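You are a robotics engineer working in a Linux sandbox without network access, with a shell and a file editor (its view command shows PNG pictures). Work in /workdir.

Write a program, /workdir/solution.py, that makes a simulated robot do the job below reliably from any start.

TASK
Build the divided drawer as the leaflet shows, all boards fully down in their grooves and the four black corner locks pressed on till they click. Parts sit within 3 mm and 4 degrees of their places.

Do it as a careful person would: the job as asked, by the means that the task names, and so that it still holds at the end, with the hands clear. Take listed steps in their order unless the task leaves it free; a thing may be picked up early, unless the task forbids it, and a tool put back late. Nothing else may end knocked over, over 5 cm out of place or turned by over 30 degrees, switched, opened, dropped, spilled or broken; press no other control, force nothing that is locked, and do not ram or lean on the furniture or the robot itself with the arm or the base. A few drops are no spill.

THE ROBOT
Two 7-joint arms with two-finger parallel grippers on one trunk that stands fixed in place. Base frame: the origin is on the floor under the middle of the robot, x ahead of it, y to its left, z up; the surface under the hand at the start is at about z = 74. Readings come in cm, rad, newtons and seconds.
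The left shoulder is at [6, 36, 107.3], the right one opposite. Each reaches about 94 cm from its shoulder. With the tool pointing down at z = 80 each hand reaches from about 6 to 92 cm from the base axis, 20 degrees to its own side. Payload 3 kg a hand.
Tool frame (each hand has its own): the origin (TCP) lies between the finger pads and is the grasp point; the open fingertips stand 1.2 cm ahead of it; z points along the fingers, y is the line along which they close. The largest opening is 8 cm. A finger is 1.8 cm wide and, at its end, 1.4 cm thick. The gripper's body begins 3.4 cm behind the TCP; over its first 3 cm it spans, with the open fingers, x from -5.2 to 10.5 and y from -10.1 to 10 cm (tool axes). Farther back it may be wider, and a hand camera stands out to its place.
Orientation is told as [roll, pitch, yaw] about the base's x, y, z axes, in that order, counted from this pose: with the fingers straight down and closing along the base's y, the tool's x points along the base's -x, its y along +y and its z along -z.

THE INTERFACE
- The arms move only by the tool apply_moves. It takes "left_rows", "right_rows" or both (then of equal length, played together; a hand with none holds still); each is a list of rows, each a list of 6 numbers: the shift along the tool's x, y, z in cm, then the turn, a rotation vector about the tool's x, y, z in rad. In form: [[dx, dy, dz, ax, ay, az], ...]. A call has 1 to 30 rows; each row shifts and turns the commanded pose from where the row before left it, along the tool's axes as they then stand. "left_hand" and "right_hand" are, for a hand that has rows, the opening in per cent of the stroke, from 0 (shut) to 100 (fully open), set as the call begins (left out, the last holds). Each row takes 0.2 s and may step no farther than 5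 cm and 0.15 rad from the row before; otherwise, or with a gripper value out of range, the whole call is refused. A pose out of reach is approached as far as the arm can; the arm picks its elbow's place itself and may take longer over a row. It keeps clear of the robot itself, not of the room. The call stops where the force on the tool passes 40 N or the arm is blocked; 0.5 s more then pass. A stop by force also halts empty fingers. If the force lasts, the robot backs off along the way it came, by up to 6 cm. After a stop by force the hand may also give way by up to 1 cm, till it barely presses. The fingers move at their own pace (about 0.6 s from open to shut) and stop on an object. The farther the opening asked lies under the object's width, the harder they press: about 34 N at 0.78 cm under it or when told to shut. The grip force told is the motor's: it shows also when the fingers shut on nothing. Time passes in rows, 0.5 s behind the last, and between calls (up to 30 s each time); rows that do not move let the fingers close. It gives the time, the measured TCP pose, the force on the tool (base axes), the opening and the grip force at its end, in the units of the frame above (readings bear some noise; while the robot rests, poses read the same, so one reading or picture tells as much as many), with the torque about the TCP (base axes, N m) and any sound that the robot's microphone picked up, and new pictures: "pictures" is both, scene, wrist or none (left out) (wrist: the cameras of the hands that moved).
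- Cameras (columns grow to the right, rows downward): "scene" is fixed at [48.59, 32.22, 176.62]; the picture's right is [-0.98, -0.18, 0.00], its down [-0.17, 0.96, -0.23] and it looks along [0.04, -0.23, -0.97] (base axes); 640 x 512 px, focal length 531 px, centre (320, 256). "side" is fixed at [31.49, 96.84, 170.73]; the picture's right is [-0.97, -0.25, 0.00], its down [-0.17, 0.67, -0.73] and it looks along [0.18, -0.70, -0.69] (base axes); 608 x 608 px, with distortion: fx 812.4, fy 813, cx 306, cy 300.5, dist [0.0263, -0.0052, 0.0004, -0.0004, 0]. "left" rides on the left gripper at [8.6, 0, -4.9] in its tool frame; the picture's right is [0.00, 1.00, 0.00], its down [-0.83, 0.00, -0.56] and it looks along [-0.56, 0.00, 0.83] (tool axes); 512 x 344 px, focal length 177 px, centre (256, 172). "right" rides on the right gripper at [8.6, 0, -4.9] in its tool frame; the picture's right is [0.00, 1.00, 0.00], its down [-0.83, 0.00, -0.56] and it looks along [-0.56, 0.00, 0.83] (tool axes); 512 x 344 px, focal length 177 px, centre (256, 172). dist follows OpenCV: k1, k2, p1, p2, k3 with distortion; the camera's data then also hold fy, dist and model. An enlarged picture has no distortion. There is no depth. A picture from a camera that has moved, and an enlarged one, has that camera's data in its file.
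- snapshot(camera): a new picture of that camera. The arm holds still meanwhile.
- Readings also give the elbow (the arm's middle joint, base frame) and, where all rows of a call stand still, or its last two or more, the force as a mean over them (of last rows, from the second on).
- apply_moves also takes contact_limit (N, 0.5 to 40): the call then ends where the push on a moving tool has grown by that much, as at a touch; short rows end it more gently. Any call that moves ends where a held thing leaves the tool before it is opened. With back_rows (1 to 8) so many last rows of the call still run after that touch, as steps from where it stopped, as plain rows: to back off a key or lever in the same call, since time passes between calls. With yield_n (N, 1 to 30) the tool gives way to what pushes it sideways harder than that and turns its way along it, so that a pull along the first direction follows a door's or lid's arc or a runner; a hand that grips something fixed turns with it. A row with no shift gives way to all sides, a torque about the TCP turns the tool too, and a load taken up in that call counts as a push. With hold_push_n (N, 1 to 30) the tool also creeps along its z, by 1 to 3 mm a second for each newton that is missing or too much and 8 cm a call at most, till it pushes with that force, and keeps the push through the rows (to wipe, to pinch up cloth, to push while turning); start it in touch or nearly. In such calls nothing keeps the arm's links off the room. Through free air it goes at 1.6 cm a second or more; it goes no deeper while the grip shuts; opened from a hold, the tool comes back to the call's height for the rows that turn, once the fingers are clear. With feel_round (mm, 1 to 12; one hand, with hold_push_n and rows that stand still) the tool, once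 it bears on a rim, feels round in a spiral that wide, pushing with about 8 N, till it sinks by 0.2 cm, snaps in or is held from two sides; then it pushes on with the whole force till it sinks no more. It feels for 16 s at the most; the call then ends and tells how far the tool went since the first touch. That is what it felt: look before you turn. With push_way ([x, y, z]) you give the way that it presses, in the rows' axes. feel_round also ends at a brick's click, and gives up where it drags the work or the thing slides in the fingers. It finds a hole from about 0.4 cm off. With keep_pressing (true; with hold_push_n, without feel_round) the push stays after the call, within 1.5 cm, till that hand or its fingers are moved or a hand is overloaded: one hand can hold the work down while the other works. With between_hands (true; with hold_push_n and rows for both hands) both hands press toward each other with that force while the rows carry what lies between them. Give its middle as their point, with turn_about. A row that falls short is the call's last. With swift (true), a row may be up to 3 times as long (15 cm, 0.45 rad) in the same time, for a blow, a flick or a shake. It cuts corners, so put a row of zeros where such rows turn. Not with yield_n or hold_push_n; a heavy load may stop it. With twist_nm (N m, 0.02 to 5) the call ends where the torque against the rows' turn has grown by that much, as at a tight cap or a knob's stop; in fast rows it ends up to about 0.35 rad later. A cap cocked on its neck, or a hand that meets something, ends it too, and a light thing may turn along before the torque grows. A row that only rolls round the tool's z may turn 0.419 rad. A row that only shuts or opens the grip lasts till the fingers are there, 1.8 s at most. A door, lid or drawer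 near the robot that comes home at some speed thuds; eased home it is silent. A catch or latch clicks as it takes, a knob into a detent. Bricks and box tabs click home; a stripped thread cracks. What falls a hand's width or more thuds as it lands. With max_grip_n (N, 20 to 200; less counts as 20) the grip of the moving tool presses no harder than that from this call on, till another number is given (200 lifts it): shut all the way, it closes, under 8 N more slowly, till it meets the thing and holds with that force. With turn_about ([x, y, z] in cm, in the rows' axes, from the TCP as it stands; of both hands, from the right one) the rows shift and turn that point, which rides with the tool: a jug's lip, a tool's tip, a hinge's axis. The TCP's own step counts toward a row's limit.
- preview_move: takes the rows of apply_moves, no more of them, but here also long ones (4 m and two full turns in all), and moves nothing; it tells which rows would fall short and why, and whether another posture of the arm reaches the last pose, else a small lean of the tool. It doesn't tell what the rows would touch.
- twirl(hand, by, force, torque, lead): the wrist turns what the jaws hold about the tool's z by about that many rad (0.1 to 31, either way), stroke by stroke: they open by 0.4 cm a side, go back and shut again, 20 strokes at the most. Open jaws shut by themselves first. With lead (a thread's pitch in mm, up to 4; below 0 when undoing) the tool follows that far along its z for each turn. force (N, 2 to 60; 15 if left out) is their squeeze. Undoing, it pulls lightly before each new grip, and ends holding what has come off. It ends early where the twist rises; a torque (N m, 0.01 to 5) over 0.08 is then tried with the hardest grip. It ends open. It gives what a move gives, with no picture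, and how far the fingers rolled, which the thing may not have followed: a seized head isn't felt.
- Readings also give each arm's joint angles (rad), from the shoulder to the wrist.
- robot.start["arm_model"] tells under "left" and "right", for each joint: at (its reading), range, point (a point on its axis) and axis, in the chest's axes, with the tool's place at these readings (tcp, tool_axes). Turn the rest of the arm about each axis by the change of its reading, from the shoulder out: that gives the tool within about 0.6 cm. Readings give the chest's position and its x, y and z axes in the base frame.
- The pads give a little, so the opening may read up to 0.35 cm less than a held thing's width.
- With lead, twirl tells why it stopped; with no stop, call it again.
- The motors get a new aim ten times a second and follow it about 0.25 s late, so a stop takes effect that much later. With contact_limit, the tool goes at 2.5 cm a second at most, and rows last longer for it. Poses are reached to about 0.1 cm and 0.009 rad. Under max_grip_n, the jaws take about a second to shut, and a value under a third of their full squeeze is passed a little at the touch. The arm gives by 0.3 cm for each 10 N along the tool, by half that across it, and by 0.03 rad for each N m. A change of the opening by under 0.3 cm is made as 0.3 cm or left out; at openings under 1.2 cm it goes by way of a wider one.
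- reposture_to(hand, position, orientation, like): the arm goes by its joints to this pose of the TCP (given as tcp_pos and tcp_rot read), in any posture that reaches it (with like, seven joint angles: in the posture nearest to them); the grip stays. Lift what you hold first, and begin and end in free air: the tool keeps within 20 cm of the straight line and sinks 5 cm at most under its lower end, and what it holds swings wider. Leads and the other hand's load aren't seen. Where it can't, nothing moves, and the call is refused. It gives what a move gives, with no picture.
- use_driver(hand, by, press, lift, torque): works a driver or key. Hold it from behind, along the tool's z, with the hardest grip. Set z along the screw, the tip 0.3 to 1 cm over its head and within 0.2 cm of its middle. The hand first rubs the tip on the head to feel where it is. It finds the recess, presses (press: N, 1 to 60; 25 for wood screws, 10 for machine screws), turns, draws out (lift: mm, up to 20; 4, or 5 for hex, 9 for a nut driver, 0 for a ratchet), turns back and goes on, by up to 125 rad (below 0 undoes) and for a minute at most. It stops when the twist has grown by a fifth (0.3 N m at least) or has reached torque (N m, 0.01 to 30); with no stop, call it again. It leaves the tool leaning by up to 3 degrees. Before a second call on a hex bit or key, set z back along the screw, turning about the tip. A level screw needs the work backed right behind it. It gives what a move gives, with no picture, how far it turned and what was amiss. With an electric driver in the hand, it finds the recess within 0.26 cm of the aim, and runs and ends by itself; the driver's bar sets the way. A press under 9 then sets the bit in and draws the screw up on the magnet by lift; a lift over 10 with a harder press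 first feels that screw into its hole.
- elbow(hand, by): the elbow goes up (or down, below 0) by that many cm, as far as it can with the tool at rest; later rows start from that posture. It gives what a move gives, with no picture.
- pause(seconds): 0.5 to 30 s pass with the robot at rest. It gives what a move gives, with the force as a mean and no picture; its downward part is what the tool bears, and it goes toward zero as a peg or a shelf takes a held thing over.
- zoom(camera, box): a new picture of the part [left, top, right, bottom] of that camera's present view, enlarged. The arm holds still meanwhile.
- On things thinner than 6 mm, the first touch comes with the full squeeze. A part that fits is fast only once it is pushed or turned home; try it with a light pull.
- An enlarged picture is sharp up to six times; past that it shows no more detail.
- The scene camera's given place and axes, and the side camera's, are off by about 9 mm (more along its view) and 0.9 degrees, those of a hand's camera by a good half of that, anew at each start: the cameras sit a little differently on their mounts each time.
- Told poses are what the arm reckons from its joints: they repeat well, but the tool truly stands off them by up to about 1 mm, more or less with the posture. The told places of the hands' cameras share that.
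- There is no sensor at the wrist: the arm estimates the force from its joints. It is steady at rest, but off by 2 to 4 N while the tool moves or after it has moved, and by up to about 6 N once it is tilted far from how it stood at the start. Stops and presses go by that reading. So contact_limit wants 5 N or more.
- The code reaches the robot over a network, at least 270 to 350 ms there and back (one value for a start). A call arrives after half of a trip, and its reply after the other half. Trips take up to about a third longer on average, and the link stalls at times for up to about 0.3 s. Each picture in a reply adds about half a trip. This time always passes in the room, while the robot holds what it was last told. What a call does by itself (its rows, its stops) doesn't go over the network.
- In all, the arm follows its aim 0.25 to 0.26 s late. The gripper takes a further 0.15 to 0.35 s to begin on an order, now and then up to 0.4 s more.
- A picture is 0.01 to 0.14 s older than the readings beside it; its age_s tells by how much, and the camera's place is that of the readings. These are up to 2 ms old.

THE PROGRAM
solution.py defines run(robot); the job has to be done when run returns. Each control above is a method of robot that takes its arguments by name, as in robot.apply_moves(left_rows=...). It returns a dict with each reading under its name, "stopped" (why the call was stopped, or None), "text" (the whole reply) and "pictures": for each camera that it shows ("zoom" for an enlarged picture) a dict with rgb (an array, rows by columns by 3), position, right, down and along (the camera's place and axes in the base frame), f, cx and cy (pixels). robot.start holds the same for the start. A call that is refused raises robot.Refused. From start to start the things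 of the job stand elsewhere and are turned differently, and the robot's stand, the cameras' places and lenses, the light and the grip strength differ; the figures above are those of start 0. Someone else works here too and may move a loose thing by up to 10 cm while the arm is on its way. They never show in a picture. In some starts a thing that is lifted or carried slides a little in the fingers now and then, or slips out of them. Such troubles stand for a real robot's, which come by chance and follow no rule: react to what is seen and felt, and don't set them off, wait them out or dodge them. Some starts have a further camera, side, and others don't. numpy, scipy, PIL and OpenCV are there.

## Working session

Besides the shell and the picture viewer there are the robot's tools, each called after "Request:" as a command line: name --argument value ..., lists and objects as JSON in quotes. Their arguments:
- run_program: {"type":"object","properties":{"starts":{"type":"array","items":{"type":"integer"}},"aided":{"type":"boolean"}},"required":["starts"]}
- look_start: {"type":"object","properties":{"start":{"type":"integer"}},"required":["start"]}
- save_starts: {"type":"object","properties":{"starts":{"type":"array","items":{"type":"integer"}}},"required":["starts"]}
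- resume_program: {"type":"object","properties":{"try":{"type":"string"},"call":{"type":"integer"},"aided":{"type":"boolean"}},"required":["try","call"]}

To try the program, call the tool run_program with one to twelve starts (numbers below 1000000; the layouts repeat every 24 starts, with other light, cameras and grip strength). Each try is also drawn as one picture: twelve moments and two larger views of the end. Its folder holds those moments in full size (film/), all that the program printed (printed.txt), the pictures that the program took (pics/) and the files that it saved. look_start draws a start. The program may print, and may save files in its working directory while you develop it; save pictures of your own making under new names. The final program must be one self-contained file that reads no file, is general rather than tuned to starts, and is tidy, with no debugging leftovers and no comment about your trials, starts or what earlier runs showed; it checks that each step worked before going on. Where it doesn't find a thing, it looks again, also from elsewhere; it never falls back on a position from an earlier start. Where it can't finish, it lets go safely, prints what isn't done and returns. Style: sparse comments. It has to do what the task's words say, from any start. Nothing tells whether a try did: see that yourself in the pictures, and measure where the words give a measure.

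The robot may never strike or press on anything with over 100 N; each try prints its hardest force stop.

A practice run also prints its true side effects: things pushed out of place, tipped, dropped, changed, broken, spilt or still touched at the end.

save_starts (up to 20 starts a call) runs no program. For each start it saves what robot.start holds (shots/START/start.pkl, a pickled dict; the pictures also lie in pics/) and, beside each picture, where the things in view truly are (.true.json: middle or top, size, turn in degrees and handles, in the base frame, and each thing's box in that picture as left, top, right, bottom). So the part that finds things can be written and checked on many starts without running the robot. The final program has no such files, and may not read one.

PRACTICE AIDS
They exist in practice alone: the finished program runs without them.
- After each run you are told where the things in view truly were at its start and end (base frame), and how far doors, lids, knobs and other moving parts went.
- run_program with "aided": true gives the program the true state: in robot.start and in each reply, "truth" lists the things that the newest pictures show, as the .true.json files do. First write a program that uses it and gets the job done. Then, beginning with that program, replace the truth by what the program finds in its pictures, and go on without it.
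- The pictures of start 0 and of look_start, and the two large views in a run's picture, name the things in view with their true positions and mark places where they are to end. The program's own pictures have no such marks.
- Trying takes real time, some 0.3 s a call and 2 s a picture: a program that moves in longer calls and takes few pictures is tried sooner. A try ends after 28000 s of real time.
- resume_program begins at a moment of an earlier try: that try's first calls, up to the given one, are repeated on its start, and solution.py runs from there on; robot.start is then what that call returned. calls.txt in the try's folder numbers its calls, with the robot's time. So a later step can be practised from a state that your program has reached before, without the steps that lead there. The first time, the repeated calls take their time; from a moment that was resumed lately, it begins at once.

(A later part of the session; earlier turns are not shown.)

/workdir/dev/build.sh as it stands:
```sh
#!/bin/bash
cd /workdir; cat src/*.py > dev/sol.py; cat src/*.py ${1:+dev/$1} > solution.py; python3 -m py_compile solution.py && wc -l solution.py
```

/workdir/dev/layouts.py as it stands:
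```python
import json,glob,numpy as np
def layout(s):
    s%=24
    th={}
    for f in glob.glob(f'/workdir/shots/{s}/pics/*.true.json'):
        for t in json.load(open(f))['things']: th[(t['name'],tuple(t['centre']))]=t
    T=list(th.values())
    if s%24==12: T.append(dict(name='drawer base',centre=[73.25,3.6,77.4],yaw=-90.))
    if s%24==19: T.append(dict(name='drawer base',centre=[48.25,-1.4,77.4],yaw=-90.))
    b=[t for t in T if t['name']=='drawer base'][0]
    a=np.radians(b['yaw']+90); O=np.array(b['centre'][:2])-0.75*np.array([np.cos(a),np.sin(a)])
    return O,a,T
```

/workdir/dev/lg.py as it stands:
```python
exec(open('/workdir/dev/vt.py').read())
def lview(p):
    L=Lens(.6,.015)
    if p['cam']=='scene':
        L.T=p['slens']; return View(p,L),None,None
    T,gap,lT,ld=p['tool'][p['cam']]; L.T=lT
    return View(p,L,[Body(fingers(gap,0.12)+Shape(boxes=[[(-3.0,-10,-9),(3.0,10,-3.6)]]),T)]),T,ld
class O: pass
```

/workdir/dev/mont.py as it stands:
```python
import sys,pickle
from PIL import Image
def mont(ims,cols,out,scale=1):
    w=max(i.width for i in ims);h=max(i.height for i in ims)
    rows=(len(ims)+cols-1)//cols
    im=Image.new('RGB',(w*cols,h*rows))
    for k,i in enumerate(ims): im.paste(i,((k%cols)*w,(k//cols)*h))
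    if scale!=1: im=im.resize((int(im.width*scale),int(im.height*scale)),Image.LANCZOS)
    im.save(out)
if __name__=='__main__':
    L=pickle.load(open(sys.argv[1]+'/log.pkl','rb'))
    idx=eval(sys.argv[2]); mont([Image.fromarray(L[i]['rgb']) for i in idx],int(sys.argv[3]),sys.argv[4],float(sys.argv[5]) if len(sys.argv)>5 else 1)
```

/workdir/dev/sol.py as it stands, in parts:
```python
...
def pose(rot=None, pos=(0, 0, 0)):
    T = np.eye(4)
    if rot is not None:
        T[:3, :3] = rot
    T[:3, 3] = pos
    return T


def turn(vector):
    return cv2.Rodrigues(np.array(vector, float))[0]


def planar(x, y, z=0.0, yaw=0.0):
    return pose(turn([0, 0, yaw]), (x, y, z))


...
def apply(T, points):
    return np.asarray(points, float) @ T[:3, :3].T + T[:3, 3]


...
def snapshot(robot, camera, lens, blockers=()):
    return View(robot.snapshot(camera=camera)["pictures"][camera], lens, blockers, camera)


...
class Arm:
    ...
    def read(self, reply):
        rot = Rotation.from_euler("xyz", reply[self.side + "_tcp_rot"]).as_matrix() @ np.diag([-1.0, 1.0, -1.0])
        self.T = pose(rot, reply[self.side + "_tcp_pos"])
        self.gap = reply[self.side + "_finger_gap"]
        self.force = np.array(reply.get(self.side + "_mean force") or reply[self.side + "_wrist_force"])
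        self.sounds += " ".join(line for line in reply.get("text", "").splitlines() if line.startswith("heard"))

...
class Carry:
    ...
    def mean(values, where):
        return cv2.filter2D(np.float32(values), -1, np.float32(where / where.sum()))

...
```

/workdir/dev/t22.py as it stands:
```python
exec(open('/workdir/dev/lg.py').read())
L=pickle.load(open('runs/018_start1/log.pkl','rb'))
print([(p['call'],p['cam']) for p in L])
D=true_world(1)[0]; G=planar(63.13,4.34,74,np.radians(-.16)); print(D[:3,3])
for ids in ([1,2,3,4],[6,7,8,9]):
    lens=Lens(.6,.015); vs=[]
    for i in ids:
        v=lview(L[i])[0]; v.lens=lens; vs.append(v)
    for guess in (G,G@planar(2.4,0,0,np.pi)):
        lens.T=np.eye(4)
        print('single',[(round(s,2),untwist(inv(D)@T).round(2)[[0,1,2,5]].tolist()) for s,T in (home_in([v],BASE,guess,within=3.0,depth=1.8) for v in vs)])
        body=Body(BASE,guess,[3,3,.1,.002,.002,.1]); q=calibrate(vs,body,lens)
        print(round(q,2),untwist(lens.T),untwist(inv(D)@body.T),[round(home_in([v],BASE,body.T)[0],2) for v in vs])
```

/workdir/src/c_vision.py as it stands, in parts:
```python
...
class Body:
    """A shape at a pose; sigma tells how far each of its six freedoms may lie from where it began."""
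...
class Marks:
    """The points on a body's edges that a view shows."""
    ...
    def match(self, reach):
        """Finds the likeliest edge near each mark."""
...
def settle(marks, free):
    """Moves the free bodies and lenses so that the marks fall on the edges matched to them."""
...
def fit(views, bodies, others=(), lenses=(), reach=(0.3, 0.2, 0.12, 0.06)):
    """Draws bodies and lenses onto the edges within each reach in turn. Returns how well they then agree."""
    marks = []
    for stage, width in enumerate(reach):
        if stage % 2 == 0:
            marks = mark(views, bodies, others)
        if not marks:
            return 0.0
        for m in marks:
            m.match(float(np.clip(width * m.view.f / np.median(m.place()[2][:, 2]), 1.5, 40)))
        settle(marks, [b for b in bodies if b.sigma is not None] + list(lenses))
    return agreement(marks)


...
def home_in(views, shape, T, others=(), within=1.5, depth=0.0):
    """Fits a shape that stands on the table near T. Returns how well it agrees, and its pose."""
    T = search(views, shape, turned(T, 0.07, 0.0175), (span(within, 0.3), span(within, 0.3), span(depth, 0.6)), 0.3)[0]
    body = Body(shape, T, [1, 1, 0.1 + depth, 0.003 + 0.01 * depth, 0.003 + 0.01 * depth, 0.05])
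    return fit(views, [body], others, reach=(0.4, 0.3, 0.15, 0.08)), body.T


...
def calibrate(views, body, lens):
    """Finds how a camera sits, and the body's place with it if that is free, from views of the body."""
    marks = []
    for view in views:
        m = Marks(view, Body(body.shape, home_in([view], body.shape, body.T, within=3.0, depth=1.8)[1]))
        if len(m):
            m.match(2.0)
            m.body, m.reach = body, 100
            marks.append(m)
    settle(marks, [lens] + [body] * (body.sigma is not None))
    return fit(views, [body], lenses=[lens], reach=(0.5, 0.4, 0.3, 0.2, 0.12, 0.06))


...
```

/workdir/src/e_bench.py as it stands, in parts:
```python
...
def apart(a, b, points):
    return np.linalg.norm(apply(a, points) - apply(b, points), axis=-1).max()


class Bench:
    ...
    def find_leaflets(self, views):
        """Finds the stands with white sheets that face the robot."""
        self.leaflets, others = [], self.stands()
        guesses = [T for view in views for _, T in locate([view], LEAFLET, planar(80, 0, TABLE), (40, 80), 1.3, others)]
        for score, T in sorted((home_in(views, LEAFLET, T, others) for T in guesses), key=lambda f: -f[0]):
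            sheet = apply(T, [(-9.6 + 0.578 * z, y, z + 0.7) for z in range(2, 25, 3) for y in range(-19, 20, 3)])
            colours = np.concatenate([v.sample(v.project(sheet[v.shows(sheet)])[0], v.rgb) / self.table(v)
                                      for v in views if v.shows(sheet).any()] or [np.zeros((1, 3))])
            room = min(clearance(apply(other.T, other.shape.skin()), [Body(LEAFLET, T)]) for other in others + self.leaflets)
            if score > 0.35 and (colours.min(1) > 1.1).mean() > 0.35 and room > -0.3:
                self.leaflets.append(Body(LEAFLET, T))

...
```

```bash
cd /workdir; python3 - <<'EOF'
import re
p='src/c_vision.py'; s=open(p).read()
old=s[s.index('    marks = []\n    for view in views:\n        m = Marks(view, Body(body.shape, home_in('):s.index('    return fit(views, [body], lenses=[lens], reach=(0.5')]
new='''    for within, depth in ((3.0, 1.8), (1.5, 0.6)):
        found, marks = [home_in([view], body.shape, body.T, within=within, depth=depth) for view in views], []
        for view, (score, T) in zip(views, found):
            m = Marks(view, Body(body.shape, T))
            if len(m) and score >= 0.75 * max(f[0] for f in found):
                m.match(2.0)
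                m.body, m.reach = body, 100
                marks.append(m)
        settle(marks, [lens] + [body] * (body.sigma is not None))
'''
s=s.replace(old,new); open(p,'w').write(s)
p='src/e_bench.py'; s=open(p).read()
s=s.replace('''            if score > 0.35 and (colours.min(1) > 1.1).mean() > 0.35 and room > -0.3:
''','''            new = all(apart(T, other.T, (0, 0, 0)) > 15 for other in self.leaflets)
            if score > 0.35 and (colours.min(1) > 1.1).mean() > 0.35 and room > -0.3 and new:
''')
open(p,'w').write(s)
EOF
dev/build.sh; cat dev/vt.py | head -30; time python3 dev/t22.py
```

```text
1561 solution.py
import sys,glob,pickle,time
sys.path.insert(0,'/workdir/dev')
for f in sorted(glob.glob('/workdir/src/*.py')): exec(compile(open(f).read(),f,'exec'))
from layouts import layout
from mont import mont
from PIL import Image
np.set_printoptions(precision=3,suppress=True,linewidth=170)
def draw(view,bodies,others=(),k=2,found=False):
    im=cv2.resize(view.rgb,None,fx=k,fy=k,interpolation=cv2.INTER_CUBIC)
    for m in mark([view],bodies,others):
        uv=m.place()[0]; s=m.support(max(0.8,view.f/600))
        for p,w in zip(uv,s):
            cv2.circle(im,(int(round((p[0]+.5)*k*16-8)),int(round((p[1]+.5)*k*16-8))),int(16*1.2),(0,255,0) if w>.4 else (255,0,0),-1,cv2.LINE_AA,4)
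    return Image.fromarray(im)
def true_world(s):
    O,a,T=layout(s); out={'base':planar(*O,74,a)}; b=[]
    for t in T:
        k={'drawer front':FRONT,'drawer back':BACK,'long divider':LONG,'short divider':SHORT}.get(t['name'])
        if k:
            y=np.radians(t['yaw']); y=y if abs(wrap(y-a))<1.5 else y+np.pi
            P=planar(*t['centre'][:2],74.5,y)
            if k is FRONT: P=P@planar(0,-0.95)
            b.append((k,P))
    return out['base'],b,T
[(5, 'scene'), (8, 'left'), (10, 'left'), (13, 'left'), (15, 'left'), (17, 'scene'), (20, 'left'), (22, 'left'), (25, 'left'), (27, 'left'), (29, 'scene')]
[62.55  3.6  74.  ]
single [(0.62, [0.43, 0.25, 0.89, 0.01]), (0.36, [-0.88, 0.18, -0.01, 0.01]), (0.69, [0.06, 0.52, 0.77, 0.0]), (0.74, [-0.25, 0.39, 0.84, 0.0])]
0.7 [-0.086 -0.348  0.764 -0.    -0.014 -0.   ] [-0.096 -0.027  0.003  0.001  0.    -0.002] [0.63, 0.7, 0.7, 0.74]
single [(0.53, [2.82, 0.23, 0.98, -3.14]), (0.31, [1.46, 0.17, -0.04, -3.13]), (0.53, [2.44, 0.53, 0.79, -3.14]), (0.5, [2.16, 0.4, 0.82, -3.14])]
0.52 [-0.102 -0.331  0.773  0.001 -0.013 -0.003] [ 2.306 -0.022  0.014  0.     0.001 -3.141] [0.52, 0.48, 0.52, 0.5]
single [(0.63, [0.45, 0.25, 0.87, 0.01]), (0.31, [-0.58, 0.21, 0.01, 0.0]), (0.7, [0.08, 0.53, 0.75, 0.0]), (0.75, [-0.26, 0.4, 0.84, 0.0])]
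0.71 [-0.112 -0.348  0.758  0.    -0.014  0.001] [-0.1   -0.021  0.006  0.001  0.    -0.004] [0.63, 0.7, 0.7, 0.75]
single [(0.55, [2.84, 0.23, 0.96, -3.14]), (0.31, [1.45, 0.18, -0.04, -3.13]), (0.52, [2.47, 0.53, 0.77, -3.14]), (0.51, [2.14, 0.41, 0.83, -3.14])]
0.52 [-0.099 -0.327  0.766  0.001 -0.013 -0.003] [ 2.307 -0.015  0.017 -0.    -0.    -3.141] [0.55, 0.48, 0.53, 0.51]
real	0m11.765s
user	0m11.585s
sys	0m0.308s
```

```bash
cd /workdir; ls runs/018_start17 | head -20; grep -n "PLAN lock\|blocked\|leaflets" runs/018_start17/trace.txt | cut -c1-260; ls runs/018_start17/film; cat runs/019_start11/printed.txt | head -30
```

```text
calls.txt
d000_survey.jpg
d001_cal.jpg
d002_survey.jpg
d003_track.jpg
d004_track.jpg
d005_inspect.jpg
d006_track.jpg
d007_gauge.jpg
d008_track.jpg
d009_track.jpg
d010_inspect.jpg
d011_track.jpg
d012_track.jpg
d013_inspect.jpg
d014_track.jpg
d015_track.jpg
d016_inspect.jpg
d017_track.jpg
d018_track.jpg
2:[5 5] leaflets ['(89.64,20.04,73.99,44.52)']
8:[14 27] leaflets ['(90.03,21.81,73.91,44.28)', '(90.03,21.81,73.92,44.28)']
162:[207 73] PLAN lock right (70.42,-28.86,74.00,0.00) grasp (70.77,-28.51,75.66,-135.00) tilt 0.5 stud (11.8, -14.05) (80.79,2.53,81.91,30.00) slack 6.0 4.4 cost 3.9
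179:[229 86] PLAN lock right (90.25,-17.51,74.00,0.00) grasp (89.47,-17.51,75.67,-0.00) tilt 0.7 stud (-10.8, -13.8) (65.72,-13.73,81.98,135.00) slack 2.9 9.4 cost 3.7
183:[234 86]   ! apply_moves stopped in row 7 (right hand): the arm was blocked (forearm on something outside); the commanded pose is now the measured one [] {'right_wrist_force': [0.9, -1.1, 0.4]}
193:[241 99] PLAN lock right (90.24,-17.51,74.00,0.00) grasp (89.47,-17.51,75.67,-0.00) tilt 0.7 stud (-10.8, -13.8) (65.72,-13.73,81.98,135.00) slack 3.0 9.4 cost 4.2
197:[249 99]   ! apply_moves stopped in row 7 (right hand): the arm was blocked; the commanded pose is now the measured one [] {'right_wrist_force': [0.1, -2.8, 0.3]}
207:[256 111] PLAN lock right (90.24,-17.51,74.00,0.00) grasp (89.47,-17.51,75.67,-0.00) tilt 0.7 stud (-10.8, -13.8) (65.72,-13.73,81.98,135.00) slack 3.0 9.4 cost 4.2
220:[272 130] PLAN lock right (55.42,-14.67,74.00,0.00) grasp (55.42,-14.67,75.37,-135.00) tilt 0.0 stud (-10.8, -13.8) (65.17,-13.19,81.69,157.50) slack 25.5 15.1 cost 4.8
237:[292 146] PLAN lock left (52.64,-9.88,74.00,0.00) grasp (52.52,-9.99,75.53,45.00) tilt 0.2 stud (11.8, 14.05) (61.26,22.62,81.89,-150.00) slack 14.1 15.6 cost 5.0
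253:[314 155] PLAN lock left (52.80,-4.72,74.00,0.00) grasp (52.14,-5.38,75.65,45.00) tilt 0.8 stud (-10.8, 13.8) (44.80,5.82,81.92,45.00) slack 15.4 21.9 cost 12.8
260:[324 165] PLAN lock none
261:[324 172] PLAN lock left (52.75,-4.46,74.00,-0.00) grasp (52.35,-4.76,75.65,37.50) tilt 0.5 stud (-10.8, 13.8) (46.62,7.54,81.92,52.50) slack 18.4 21.9 cost 5.1
262:[324 179] PLAN lock left (52.75,-4.46,74.00,-0.00) grasp (52.32,-4.70,75.65,30.00) tilt 0.5 stud (-10.8, 13.8) (48.03,8.95,81.91,52.50) slack 19.6 21.9 cost 4.2
273:[334 186] PLAN lock left (52.75,-4.46,74.00,-0.00) grasp (52.32,-4.70,75.65,30.00) tilt 0.5 stud (-10.8, 13.8) (48.05,9.08,81.84,52.50) slack 19.6 21.8 cost 3.7
280:[341 196] PLAN lock none
00_0s.png
01_38s.png
02_97s.png
03_122s.png
04_178s.png
05_250s.png
06_357s.png
07_475s.png
08_613s.png
09_695s.png
10_817s.png
11_889s.png
[[ 0.43  0.89  0.15 70.35]
 [ 0.84 -0.46  0.29  4.56]
 [ 0.33  0.   -0.95 85.62]
 [ 0.    0.    0.    1.  ]] [2.859, -1.583, -1.569, 1.396, -1.852, 1.765, -0.962] t: 312.2
left_tcp_pos: [70.35, 4.56, 85.62]
left_tcp_rot: [0.0, 0.332, -2.047]
left_wrist_force: [-0.5, 1.9, -0.8]
left_torque: [-0.28, -0.23, 0.1]
left_finger_gap: 1.29
left_finger_force: 0.0
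left_joint angles: [2.859, -1.583, -1.569, 1.396, -1.852, 1.765, -0.962]
left_elbow: [38.59, 36.9, 106.89]
left hand out of reach, approached as far as the arm can: row 2 (row 2: joint 1 at its end (1 is at 
[[ 0.62  0.75  0.21 74.48]
 [ 0.71 -0.66  0.24  3.15]
 [ 0.32  0.   -0.95 85.5 ]
 [ 0.    0.    0.    1.  ]] 6.189888250853684 (np.float64(-1.3194995974237926), np.float64(-0.9668817226887794))
dict_keys(['stopped', 'text', 'left hand would fall short', 'pictures']) left hand would fall short: row 1 (row 1: joint 1 at its end (1 is at the shoulder); short by 4.3 cm and 0.227 rad; another posture of the arm reaches the last pose)
```

```bash
cd /workdir; sed -n 176,200p runs/018_start17/trace.txt | cut -c1-220; sed -n '230,236p' runs/018_start17/calls.txt | cut -c1-200; ls runs/018_start17 | grep -v "^d[0-9]"
```

```text
[226 73]   ! apply_moves None ['heard: snap'] {'right_wrist_force': [-5.4, -2.6, 16.7]}
[226 73] guarded -0.25 went [ 0.02  0.02 -0.1 ] z 81.92 F [-5.28 -2.48 16.93] gap 2.05 
[229 73] press_lock True
[229 86] PLAN lock right (90.25,-17.51,74.00,0.00) grasp (89.47,-17.51,75.67,-0.00) tilt 0.7 stud (-10.8, -13.8) (65.72,-13.73,81.98,135.00) slack 2.9 9.4 cost 3.7
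[232 86] fit_lock [ 90.245 -17.51   74.002] 0.62 (90.36,-17.56,74.02,0.00)
[232 86] pic 40 lock
[233 86] align 0.54 -3/5,5 slack 3.5
[234 86]   ! apply_moves stopped in row 7 (right hand): the arm was blocked (forearm on something outside); the commanded pose is now the measured one [] {'right_wrist_force': [0.9, -1.1, 0.4]}
[234 86] guarded -2.19 went [ 0.41  0.08 -0.85] z 77.03 F [ 0.9 -1.1  0.4] gap 3.76 STOP
[235 86] take_lock False 3.76
[238 87] spots scene [[52.7, -10.1], [55.4, -14.8], [89.9, -17.6], [52.4, -4.3], [47.9, 12.7], [37.9, 31.9], [48.4, 42.4], [50.9, 44.9], [27.4, -4.8], [42.7, 16.9]]
[239 87] fit_lock [ 52.682 -10.057  74.   ] 0.67 (52.63,-9.87,74.00,0.00)
[239 87] pic 41 lock
[240 87] fit_lock [ 55.432 -14.807  74.   ] 0.66 (55.42,-14.67,74.00,0.00)
[240 87] pic 42 lock
[241 87] fit_lock [ 89.932 -17.557  74.   ] 0.64 (90.24,-17.51,74.00,0.00)
[241 87] pic 43 lock
[241 99] PLAN lock right (90.24,-17.51,74.00,0.00) grasp (89.47,-17.51,75.67,-0.00) tilt 0.7 stud (-10.8, -13.8) (65.72,-13.73,81.98,135.00) slack 3.0 9.4 cost 4.2
[246 99] fit_lock [ 90.243 -17.511  74.002] 0.62 (90.35,-17.58,74.02,0.00)
[246 99] pic 44 lock
[248 99] align 0.66 -8/1,1 4/-3,-3 slack 3.5
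[249 99]   ! apply_moves stopped in row 7 (right hand): the arm was blocked; the commanded pose is now the measured one [] {'right_wrist_force': [0.1, -2.8, 0.3]}
[249 99] guarded -2.19 went [ 0.33  0.03 -0.97] z 76.91 F [ 0.1 -2.8  0.3] gap 3.76 STOP
[250 99] take_lock False 3.76
[253 100] spots scene [[55.4, -14.8], [89.9, -17.6], [52.7, -10.1], [52.4, -4.3], [47.9, 12.7], [37.7, 31.7], [47.2, 41.2], [42.7, 16.9], [50.9, 44.9], [26.2, -0.3]]
230 550.0 s apply_moves
231 550.3 s snapshot
232 550.9 s zoom
233 553.1 s apply_moves
234 555.3 s apply_moves
235 557.2 s apply_moves
236 564.2 s apply_moves
calls.txt
film
film.png
log.pkl
pics
printed.txt
solution.py
trace.txt
```

View /workdir/runs/018_start17/film/08_613s.png

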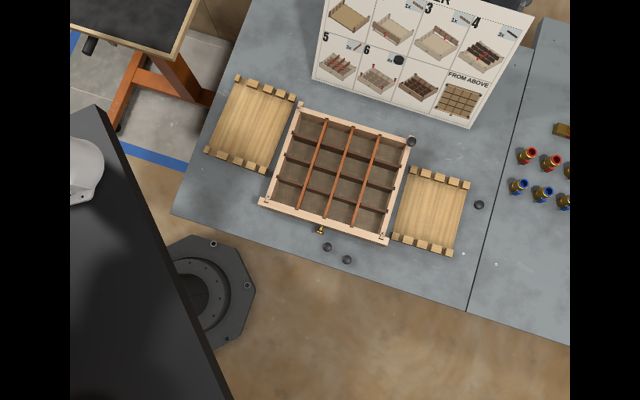

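```bash
cd /workdir; cat > solution.py <<'EOF'
def run(robot):
    r=robot.start
    def p(t,r): print(t,r['right_tcp_pos'],r['right_tcp_rot'],r['right_joint angles'],r['right_elbow'],r.get('stopped'))
    p('start',r)
    try: print(r['arm_model']['right'])
    except Exception as e: print('no model',e)
    robot.snapshot(camera='scene')
    r=robot.elbow(hand='right',by=30); p('elbow',r); print(r['text'][:600])
    robot.snapshot(camera='scene')
    import numpy as np
    t=0.7; d=np.array([-np.sin(t),0,np.cos(t)])
    r=robot.apply_moves(right_rows=[[*(d*0.4),0,0,0]]*5+[[0]*6]*2,contact_limit=8); p('down',r)
    robot.snapshot(camera='scene')
EOF
```

```text
(no output)
```

Request:
resume_program --try "018_start17" --call 233

```text
start 17: the program ran to its end; ended at 558 s after 5 calls; force stops 0; side effects: wj front is still touched; picture: runs/020_start17/film.png
truly, at the start (base frame, cm): drawer front middle [44.8, 31.0, 77.6], turned -137.0 degrees; drawer back middle [48.7, 26.9, 77.2], turned -137.0 degrees; long divider middle [51.2, 24.2, 76.8], turned 43.0 degrees; long divider middle [53.5, 21.7, 76.8], turned 43.0 degrees; long divider middle [75.1, -9.8, 76.8], turned 46.0 degrees; short divider middle [77.6, -12.2, 76.8], turned 46.0 degrees; short divider middle [80.2, -14.6, 76.8], turned 46.0 degrees; short divider middle [82.7, -17.0, 76.8], turned 46.0 degrees; corner lock middle [55.5, -14.7, 74.6], turned -52.0 degrees; corner lock middle [52.7, -9.9, 74.6], turned -150.0 degrees; corner lock middle [90.3, -17.5, 74.6], turned -26.0 degrees; corner lock middle [70.5, -28.8, 74.6], turned 123.0 degrees; wide board holder middle [49.5, 26.0, 74.9], turned -47.0 degrees; drawer base middle [63.4, 4.9, 77.4], turned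 -45.0 degrees; narrow board holder middle [78.9, -13.4, 74.9], turned -44.0 degrees; drawer leaflet middle [90.1, 21.9, 87.3], turned -46.0 degrees
truly, at the end (base frame, cm): drawer front middle [53.7, -5.0, 77.1], turned -45.0 degrees; drawer back middle [71.2, 12.7, 77.5], turned -45.0 degrees; long divider middle [62.9, 4.3, 77.1], turned -45.0 degrees; long divider middle [59.0, 0.3, 77.1], turned -45.0 degrees; long divider middle [66.8, 8.3, 77.1], turned 135.0 degrees; short divider middle [67.6, -0.3, 77.1], turned 45.0 degrees; short divider middle [62.9, 4.3, 77.1], turned 45.0 degrees; short divider middle [58.2, 9.0, 77.1], turned 45.0 degrees; corner lock middle [55.5, -14.7, 74.6], turned -52.0 degrees; corner lock middle [52.7, -9.9, 74.6], turned -150.0 degrees; corner lock middle [90.3, -17.5, 74.6], turned -26.0 degrees; corner lock middle [81.2, 2.8, 80.9], turned -73.0 degrees; blue valve middle [100.1, -18.0, 76.7], turned -45.0 degrees; narrow board holder middle [78.9, -13.4, 74.9], turned -44.0 degrees; blue valve middle [104.3, -22.2, 76.7], turned -45.0 degrees; red valve middle [105.8, -12.3, 76.7], turned -45.0 degrees
truly, parts that move: jack crank turns from 0 (shut) to 5400 (open) degrees: -0 at the start, -0 to -0 on the way, -0 at the end; jack table slides from 0 (shut) to 300 (open) mm: -0 at the start, -0 to -0 on the way, -0 at the end
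start [89.55, -17.6, 77.87] [0.0, 0.703, 3.138] [0.3, 1.253, -0.164, 1.089, -0.316, 0.133, -2.536] [37.5, -27.71, 109.39] None
{'at': [0.27297, -0.03578, 0.07592, 2.21884, 0.00367, 0.95801, 0.34697], 'range': [[-2.86234, 2.86234], [-1.72788, 1.72788], [-2.86234, 2.86234], [0.10472, 3.03687], [-2.86234, 2.86234], [-0.57596, 3.12414], [-3.64774, 2.07694]], 'point': [[6.0, -36.0, 0.0], [6.0, -36.0, 0.0], [4.91, -36.31, 31.58], [12.66, -33.49, 31.87], [46.66, -21.17, 16.55], [46.66, -21.17, 16.55], [54.94, -18.17, 5.86]], 'axis': [[0.0, 0.0, 1.0], [-0.2695, 0.963, 0.0], [-0.0345, -0.0097, 0.9994], [-0.3417, 0.9398, -0.0027], [0.7696, 0.2782, -0.5748], [-0.3398, 0.9405, 0.0002], [0.0004, 0.0004, -1.0]], 'slides': [False, False, False, False, False, False, False], 'tcp': [54.94, -18.17, -4.14], 'tool_axes': [[-1.0, 0.0004, -0.0004], [0.0004, 1.0, 0.0004], [0.0004, 0.0004, -1.0]]}
elbow [89.56, -17.59, 77.89] [0.0, 0.703, 3.138] [0.3, 1.253, -0.162, 1.089, -0.316, 0.133, -2.536] [37.5, -27.72, 109.49] None
t: 554.9
left_tcp_pos: [11.95, 68.95, 111.98]
left_tcp_rot: [0.0, -0.003, 1.201]
left_wrist_force: [0.1, 0.7, 1.4]
left_torque: [-0.16, -0.01, 0.31]
left_finger_gap: 1.91
left_finger_force: 0.0
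left_joint angles: [-0.447, -0.997, -0.716, 2.555, -0.588, 1.466, 0.379]
left_elbow: [-17.21, 30.89, 129.72]
right_tcp_pos: [89.56, -17.59, 77.89]
right_tcp_rot: [0.0, 0.703, 3.138]
right_wrist_force: [1.1, -1.8, 0.1]
right_torque: [0.22, -0.06, 0.16]
right_finger_gap: 3.76
right_finger_force: 0.1
right_joint angles: [0.3, 1.253, -0.162, 1.089, -0.316, 0.133, -2.536]
right_elbow: [37.5, -27.72, 109.49]

down [90.03, -17.48, 77.04] [-0.007, 0.717, 3.133] [0.297, 1.3, -0.166, 1.03, -0.319, 0.131, -2.524] [37.61, -27.8, 107.91] stopped in row 7 (right hand): the arm was blocked; the commanded pose is now the measured one
```

```bash
cd /workdir; for r in runs/01[678]_start*; do grep -B4 -A3 "SLIPPED" $r/trace.txt | cut -c1-230 | sed "s#^#${r:5} #" | grep -v " pic "; done; grep -h "  ! " runs/01[678]_start*/trace.txt | sed 's/^[^!]*! //; s/row [0-9]*//; s/{.*//' | sort | uniq -c | sort -rn | cut -c1-250
```

```text
018_start11 [17 28] align 0.22 0/-2,2 slack 4.2
018_start11 [18 28] guarded -2.99 went [-0.01  0.03 -2.99] z 80.28 F [-0.57  0.09  1.  ] gap 3.16 
018_start11 [19 28] grip [-5.701  0.     4.824] gap 1.77
018_start11 [21 28]   ! apply_moves stopped in row 3 (left hand): the held thing left the tool; the commanded pose is now the measured one [] {'left_wrist_force': [-0.1, 0.4, 0.0]}
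018_start11 [21 28] SLIPPED front board at [38.127 33.704 82.496] from [37.315 35.916 74.659]
018_start11 --
018_start11 [94 35] align 0.83 3/8,6 slack 9.0
018_start11 [95 35] guarded -3.0 went [-0.07  0.06 -2.97] z 78.68 F [-0.25  0.32 -0.33] gap 1.9 
018_start11 [96 35] grip [-5.778  0.     2.276] gap 0.61
018_start11 [97 35]   ! apply_moves stopped in row 6 (left hand): the held thing left the tool; the commanded pose is now the measured one [] {'left_wrist_force': [-1.4, 0.7, -1.9]}
018_start11 [97 35] SLIPPED long divider board at [43.279 30.264 77.139] from [43.295 30.23  74.658]
     19 apply_moves None ['heard: snap'] 
      3 apply_moves stopped in  (left hand): the held thing left the tool; the commanded pose is now the measured one [] 
      1 apply_moves stopped in  (right hand): the force on the tool passed its limit at 40 N (the readings are from after the stop); the commanded pose is now the measured one [] 
      1 apply_moves stopped in  (right hand): the arm was blocked; the commanded pose is now the measured one [] 
      1 apply_moves stopped in  (right hand): the arm was blocked (forearm on something outside); the commanded pose is now the measured one [] 
```

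```bash
cd /workdir; cat > dev/t23.py <<'EOF'
exec(open('/workdir/dev/vt.py').read())
def fk(m,q,chest=np.array([0,0,107.29])):
    T=np.eye(4); out=[]
    for a,p,ax,x in zip(m['at'],m['point'],m['axis'],q):
        p=np.array(p); R=turn(np.array(ax)*(x-a)); out.append((apply(T,p)+chest,T[:3,:3]@ax)); T=T@pose(R,p-R@p)
    return out,apply(T,m['tcp'])+chest
if __name__=='__main__':
  st=pickle.load(open('shots/17/start.pkl','rb')); m=st['arm_model']['right']; print(st['chest position'])
  D=planar(62.9,4.3,74,np.radians(45))
  for q in ([0.3, 1.253, -0.164, 1.089, -0.316, 0.133, -2.536],[0.297, 1.3, -0.166, 1.03, -0.319, 0.131, -2.524]):
    o,t=fk(m,q,np.array(st['chest position'])); print('tcp',t,'elbow',o[3][0],'W',o[5][0],'ax5',o[4][1],'ax6',o[5][1])
    W,f,n=o[5][0],o[4][1],o[5][1]; e=np.cross(n,f)
    for name,p in (('corner',(-13,-15.6,6.2)),('corner2',(-11.2,-15.6,6.2)),('stud',(-10.8,-13.8,6.9)),('front',(-13,-10,6.2)),('front',(-13,-5,6.2))):
        d=apply(D,p)-W; print(name,apply(D,p),'f',round(d@f,1),'n',round(d@n,1),'e',round(d@e,1))
  print(st['arm_model']['left'])
EOF
python3 dev/t23.py
```

```text
[0.02, -0.0, 107.3]
tcp [ 89.576 -17.642  77.869] elbow [ 37.523 -27.672 109.442] W [ 70.658 -22.588  88.979] ax5 [ 0.724  0.073 -0.686] ax6 [-0.431  0.824 -0.369]
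corner [ 64.738 -15.923  80.2  ] f 2.2 n 11.3 e 4.9
corner2 [ 66.011 -14.65   80.2  ] f 3.2 n 11.8 e 3.5
stud [ 65.021 -13.095  80.9  ] f 2.1 n 13.2 e 2.8
front [ 60.779 -11.963  80.2  ] f -0.4 n 16.2 e 4.8
front [57.243 -8.428 80.2  ] f -2.7 n 20.7 e 4.8
tcp [ 89.994 -17.436  76.987] elbow [ 37.614 -27.764 107.912] W [ 70.964 -22.515  87.845] ax5 [ 0.732  0.076 -0.677] ax6 [-0.433  0.819 -0.377]
corner [ 64.738 -15.923  80.2  ] f 1.1 n 11.0 e 4.4
corner2 [ 66.011 -14.65   80.2  ] f 2.1 n 11.5 e 3.0
stud [ 65.021 -13.095  80.9  ] f 1.1 n 12.9 e 2.2
front [ 60.779 -11.963  80.2  ] f -1.5 n 15.9 e 4.2
front [57.243 -8.428 80.2  ] f -3.8 n 20.4 e 4.0
{'at': [0.11868, 0.00646, 0.04904, 2.15339, 0.0, 0.98227, 0.16912], 'range': [[-2.86234, 2.86234], [-1.72788, 1.72788], [-2.86234, 2.86234], [0.10472, 3.03687], [-2.86234, 2.86234], [-0.57596, 3.12414], [-3.64774, 2.07694]], 'point': [[6.0, 36.0, 0.0], [6.0, 36.0, 0.0], [6.2, 35.98, 31.6], [14.33, 34.6, 31.55], [50.34, 28.5, 17.08], [50.34, 28.5, 17.08], [59.01, 27.03, 6.38]], 'axis': [[0.0, 0.0, -1.0], [0.1185, 0.993, 0.0], [-0.0063, 0.0008, -1.0], [0.1669, 0.986, -0.0003], [-0.8199, 0.139, 0.5554], [0.167, 0.986, -0.0002], [0.0003, 0.0002, 1.0]], 'slides': [False, False, False, False, False, False, False], 'tcp': [59.01, 27.02, -3.62], 'tool_axes': [[-1.0, -0.0013, 0.0003], [-0.0013, 1.0, -0.0002], [-0.0003, -0.0002, -1.0]]}
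```

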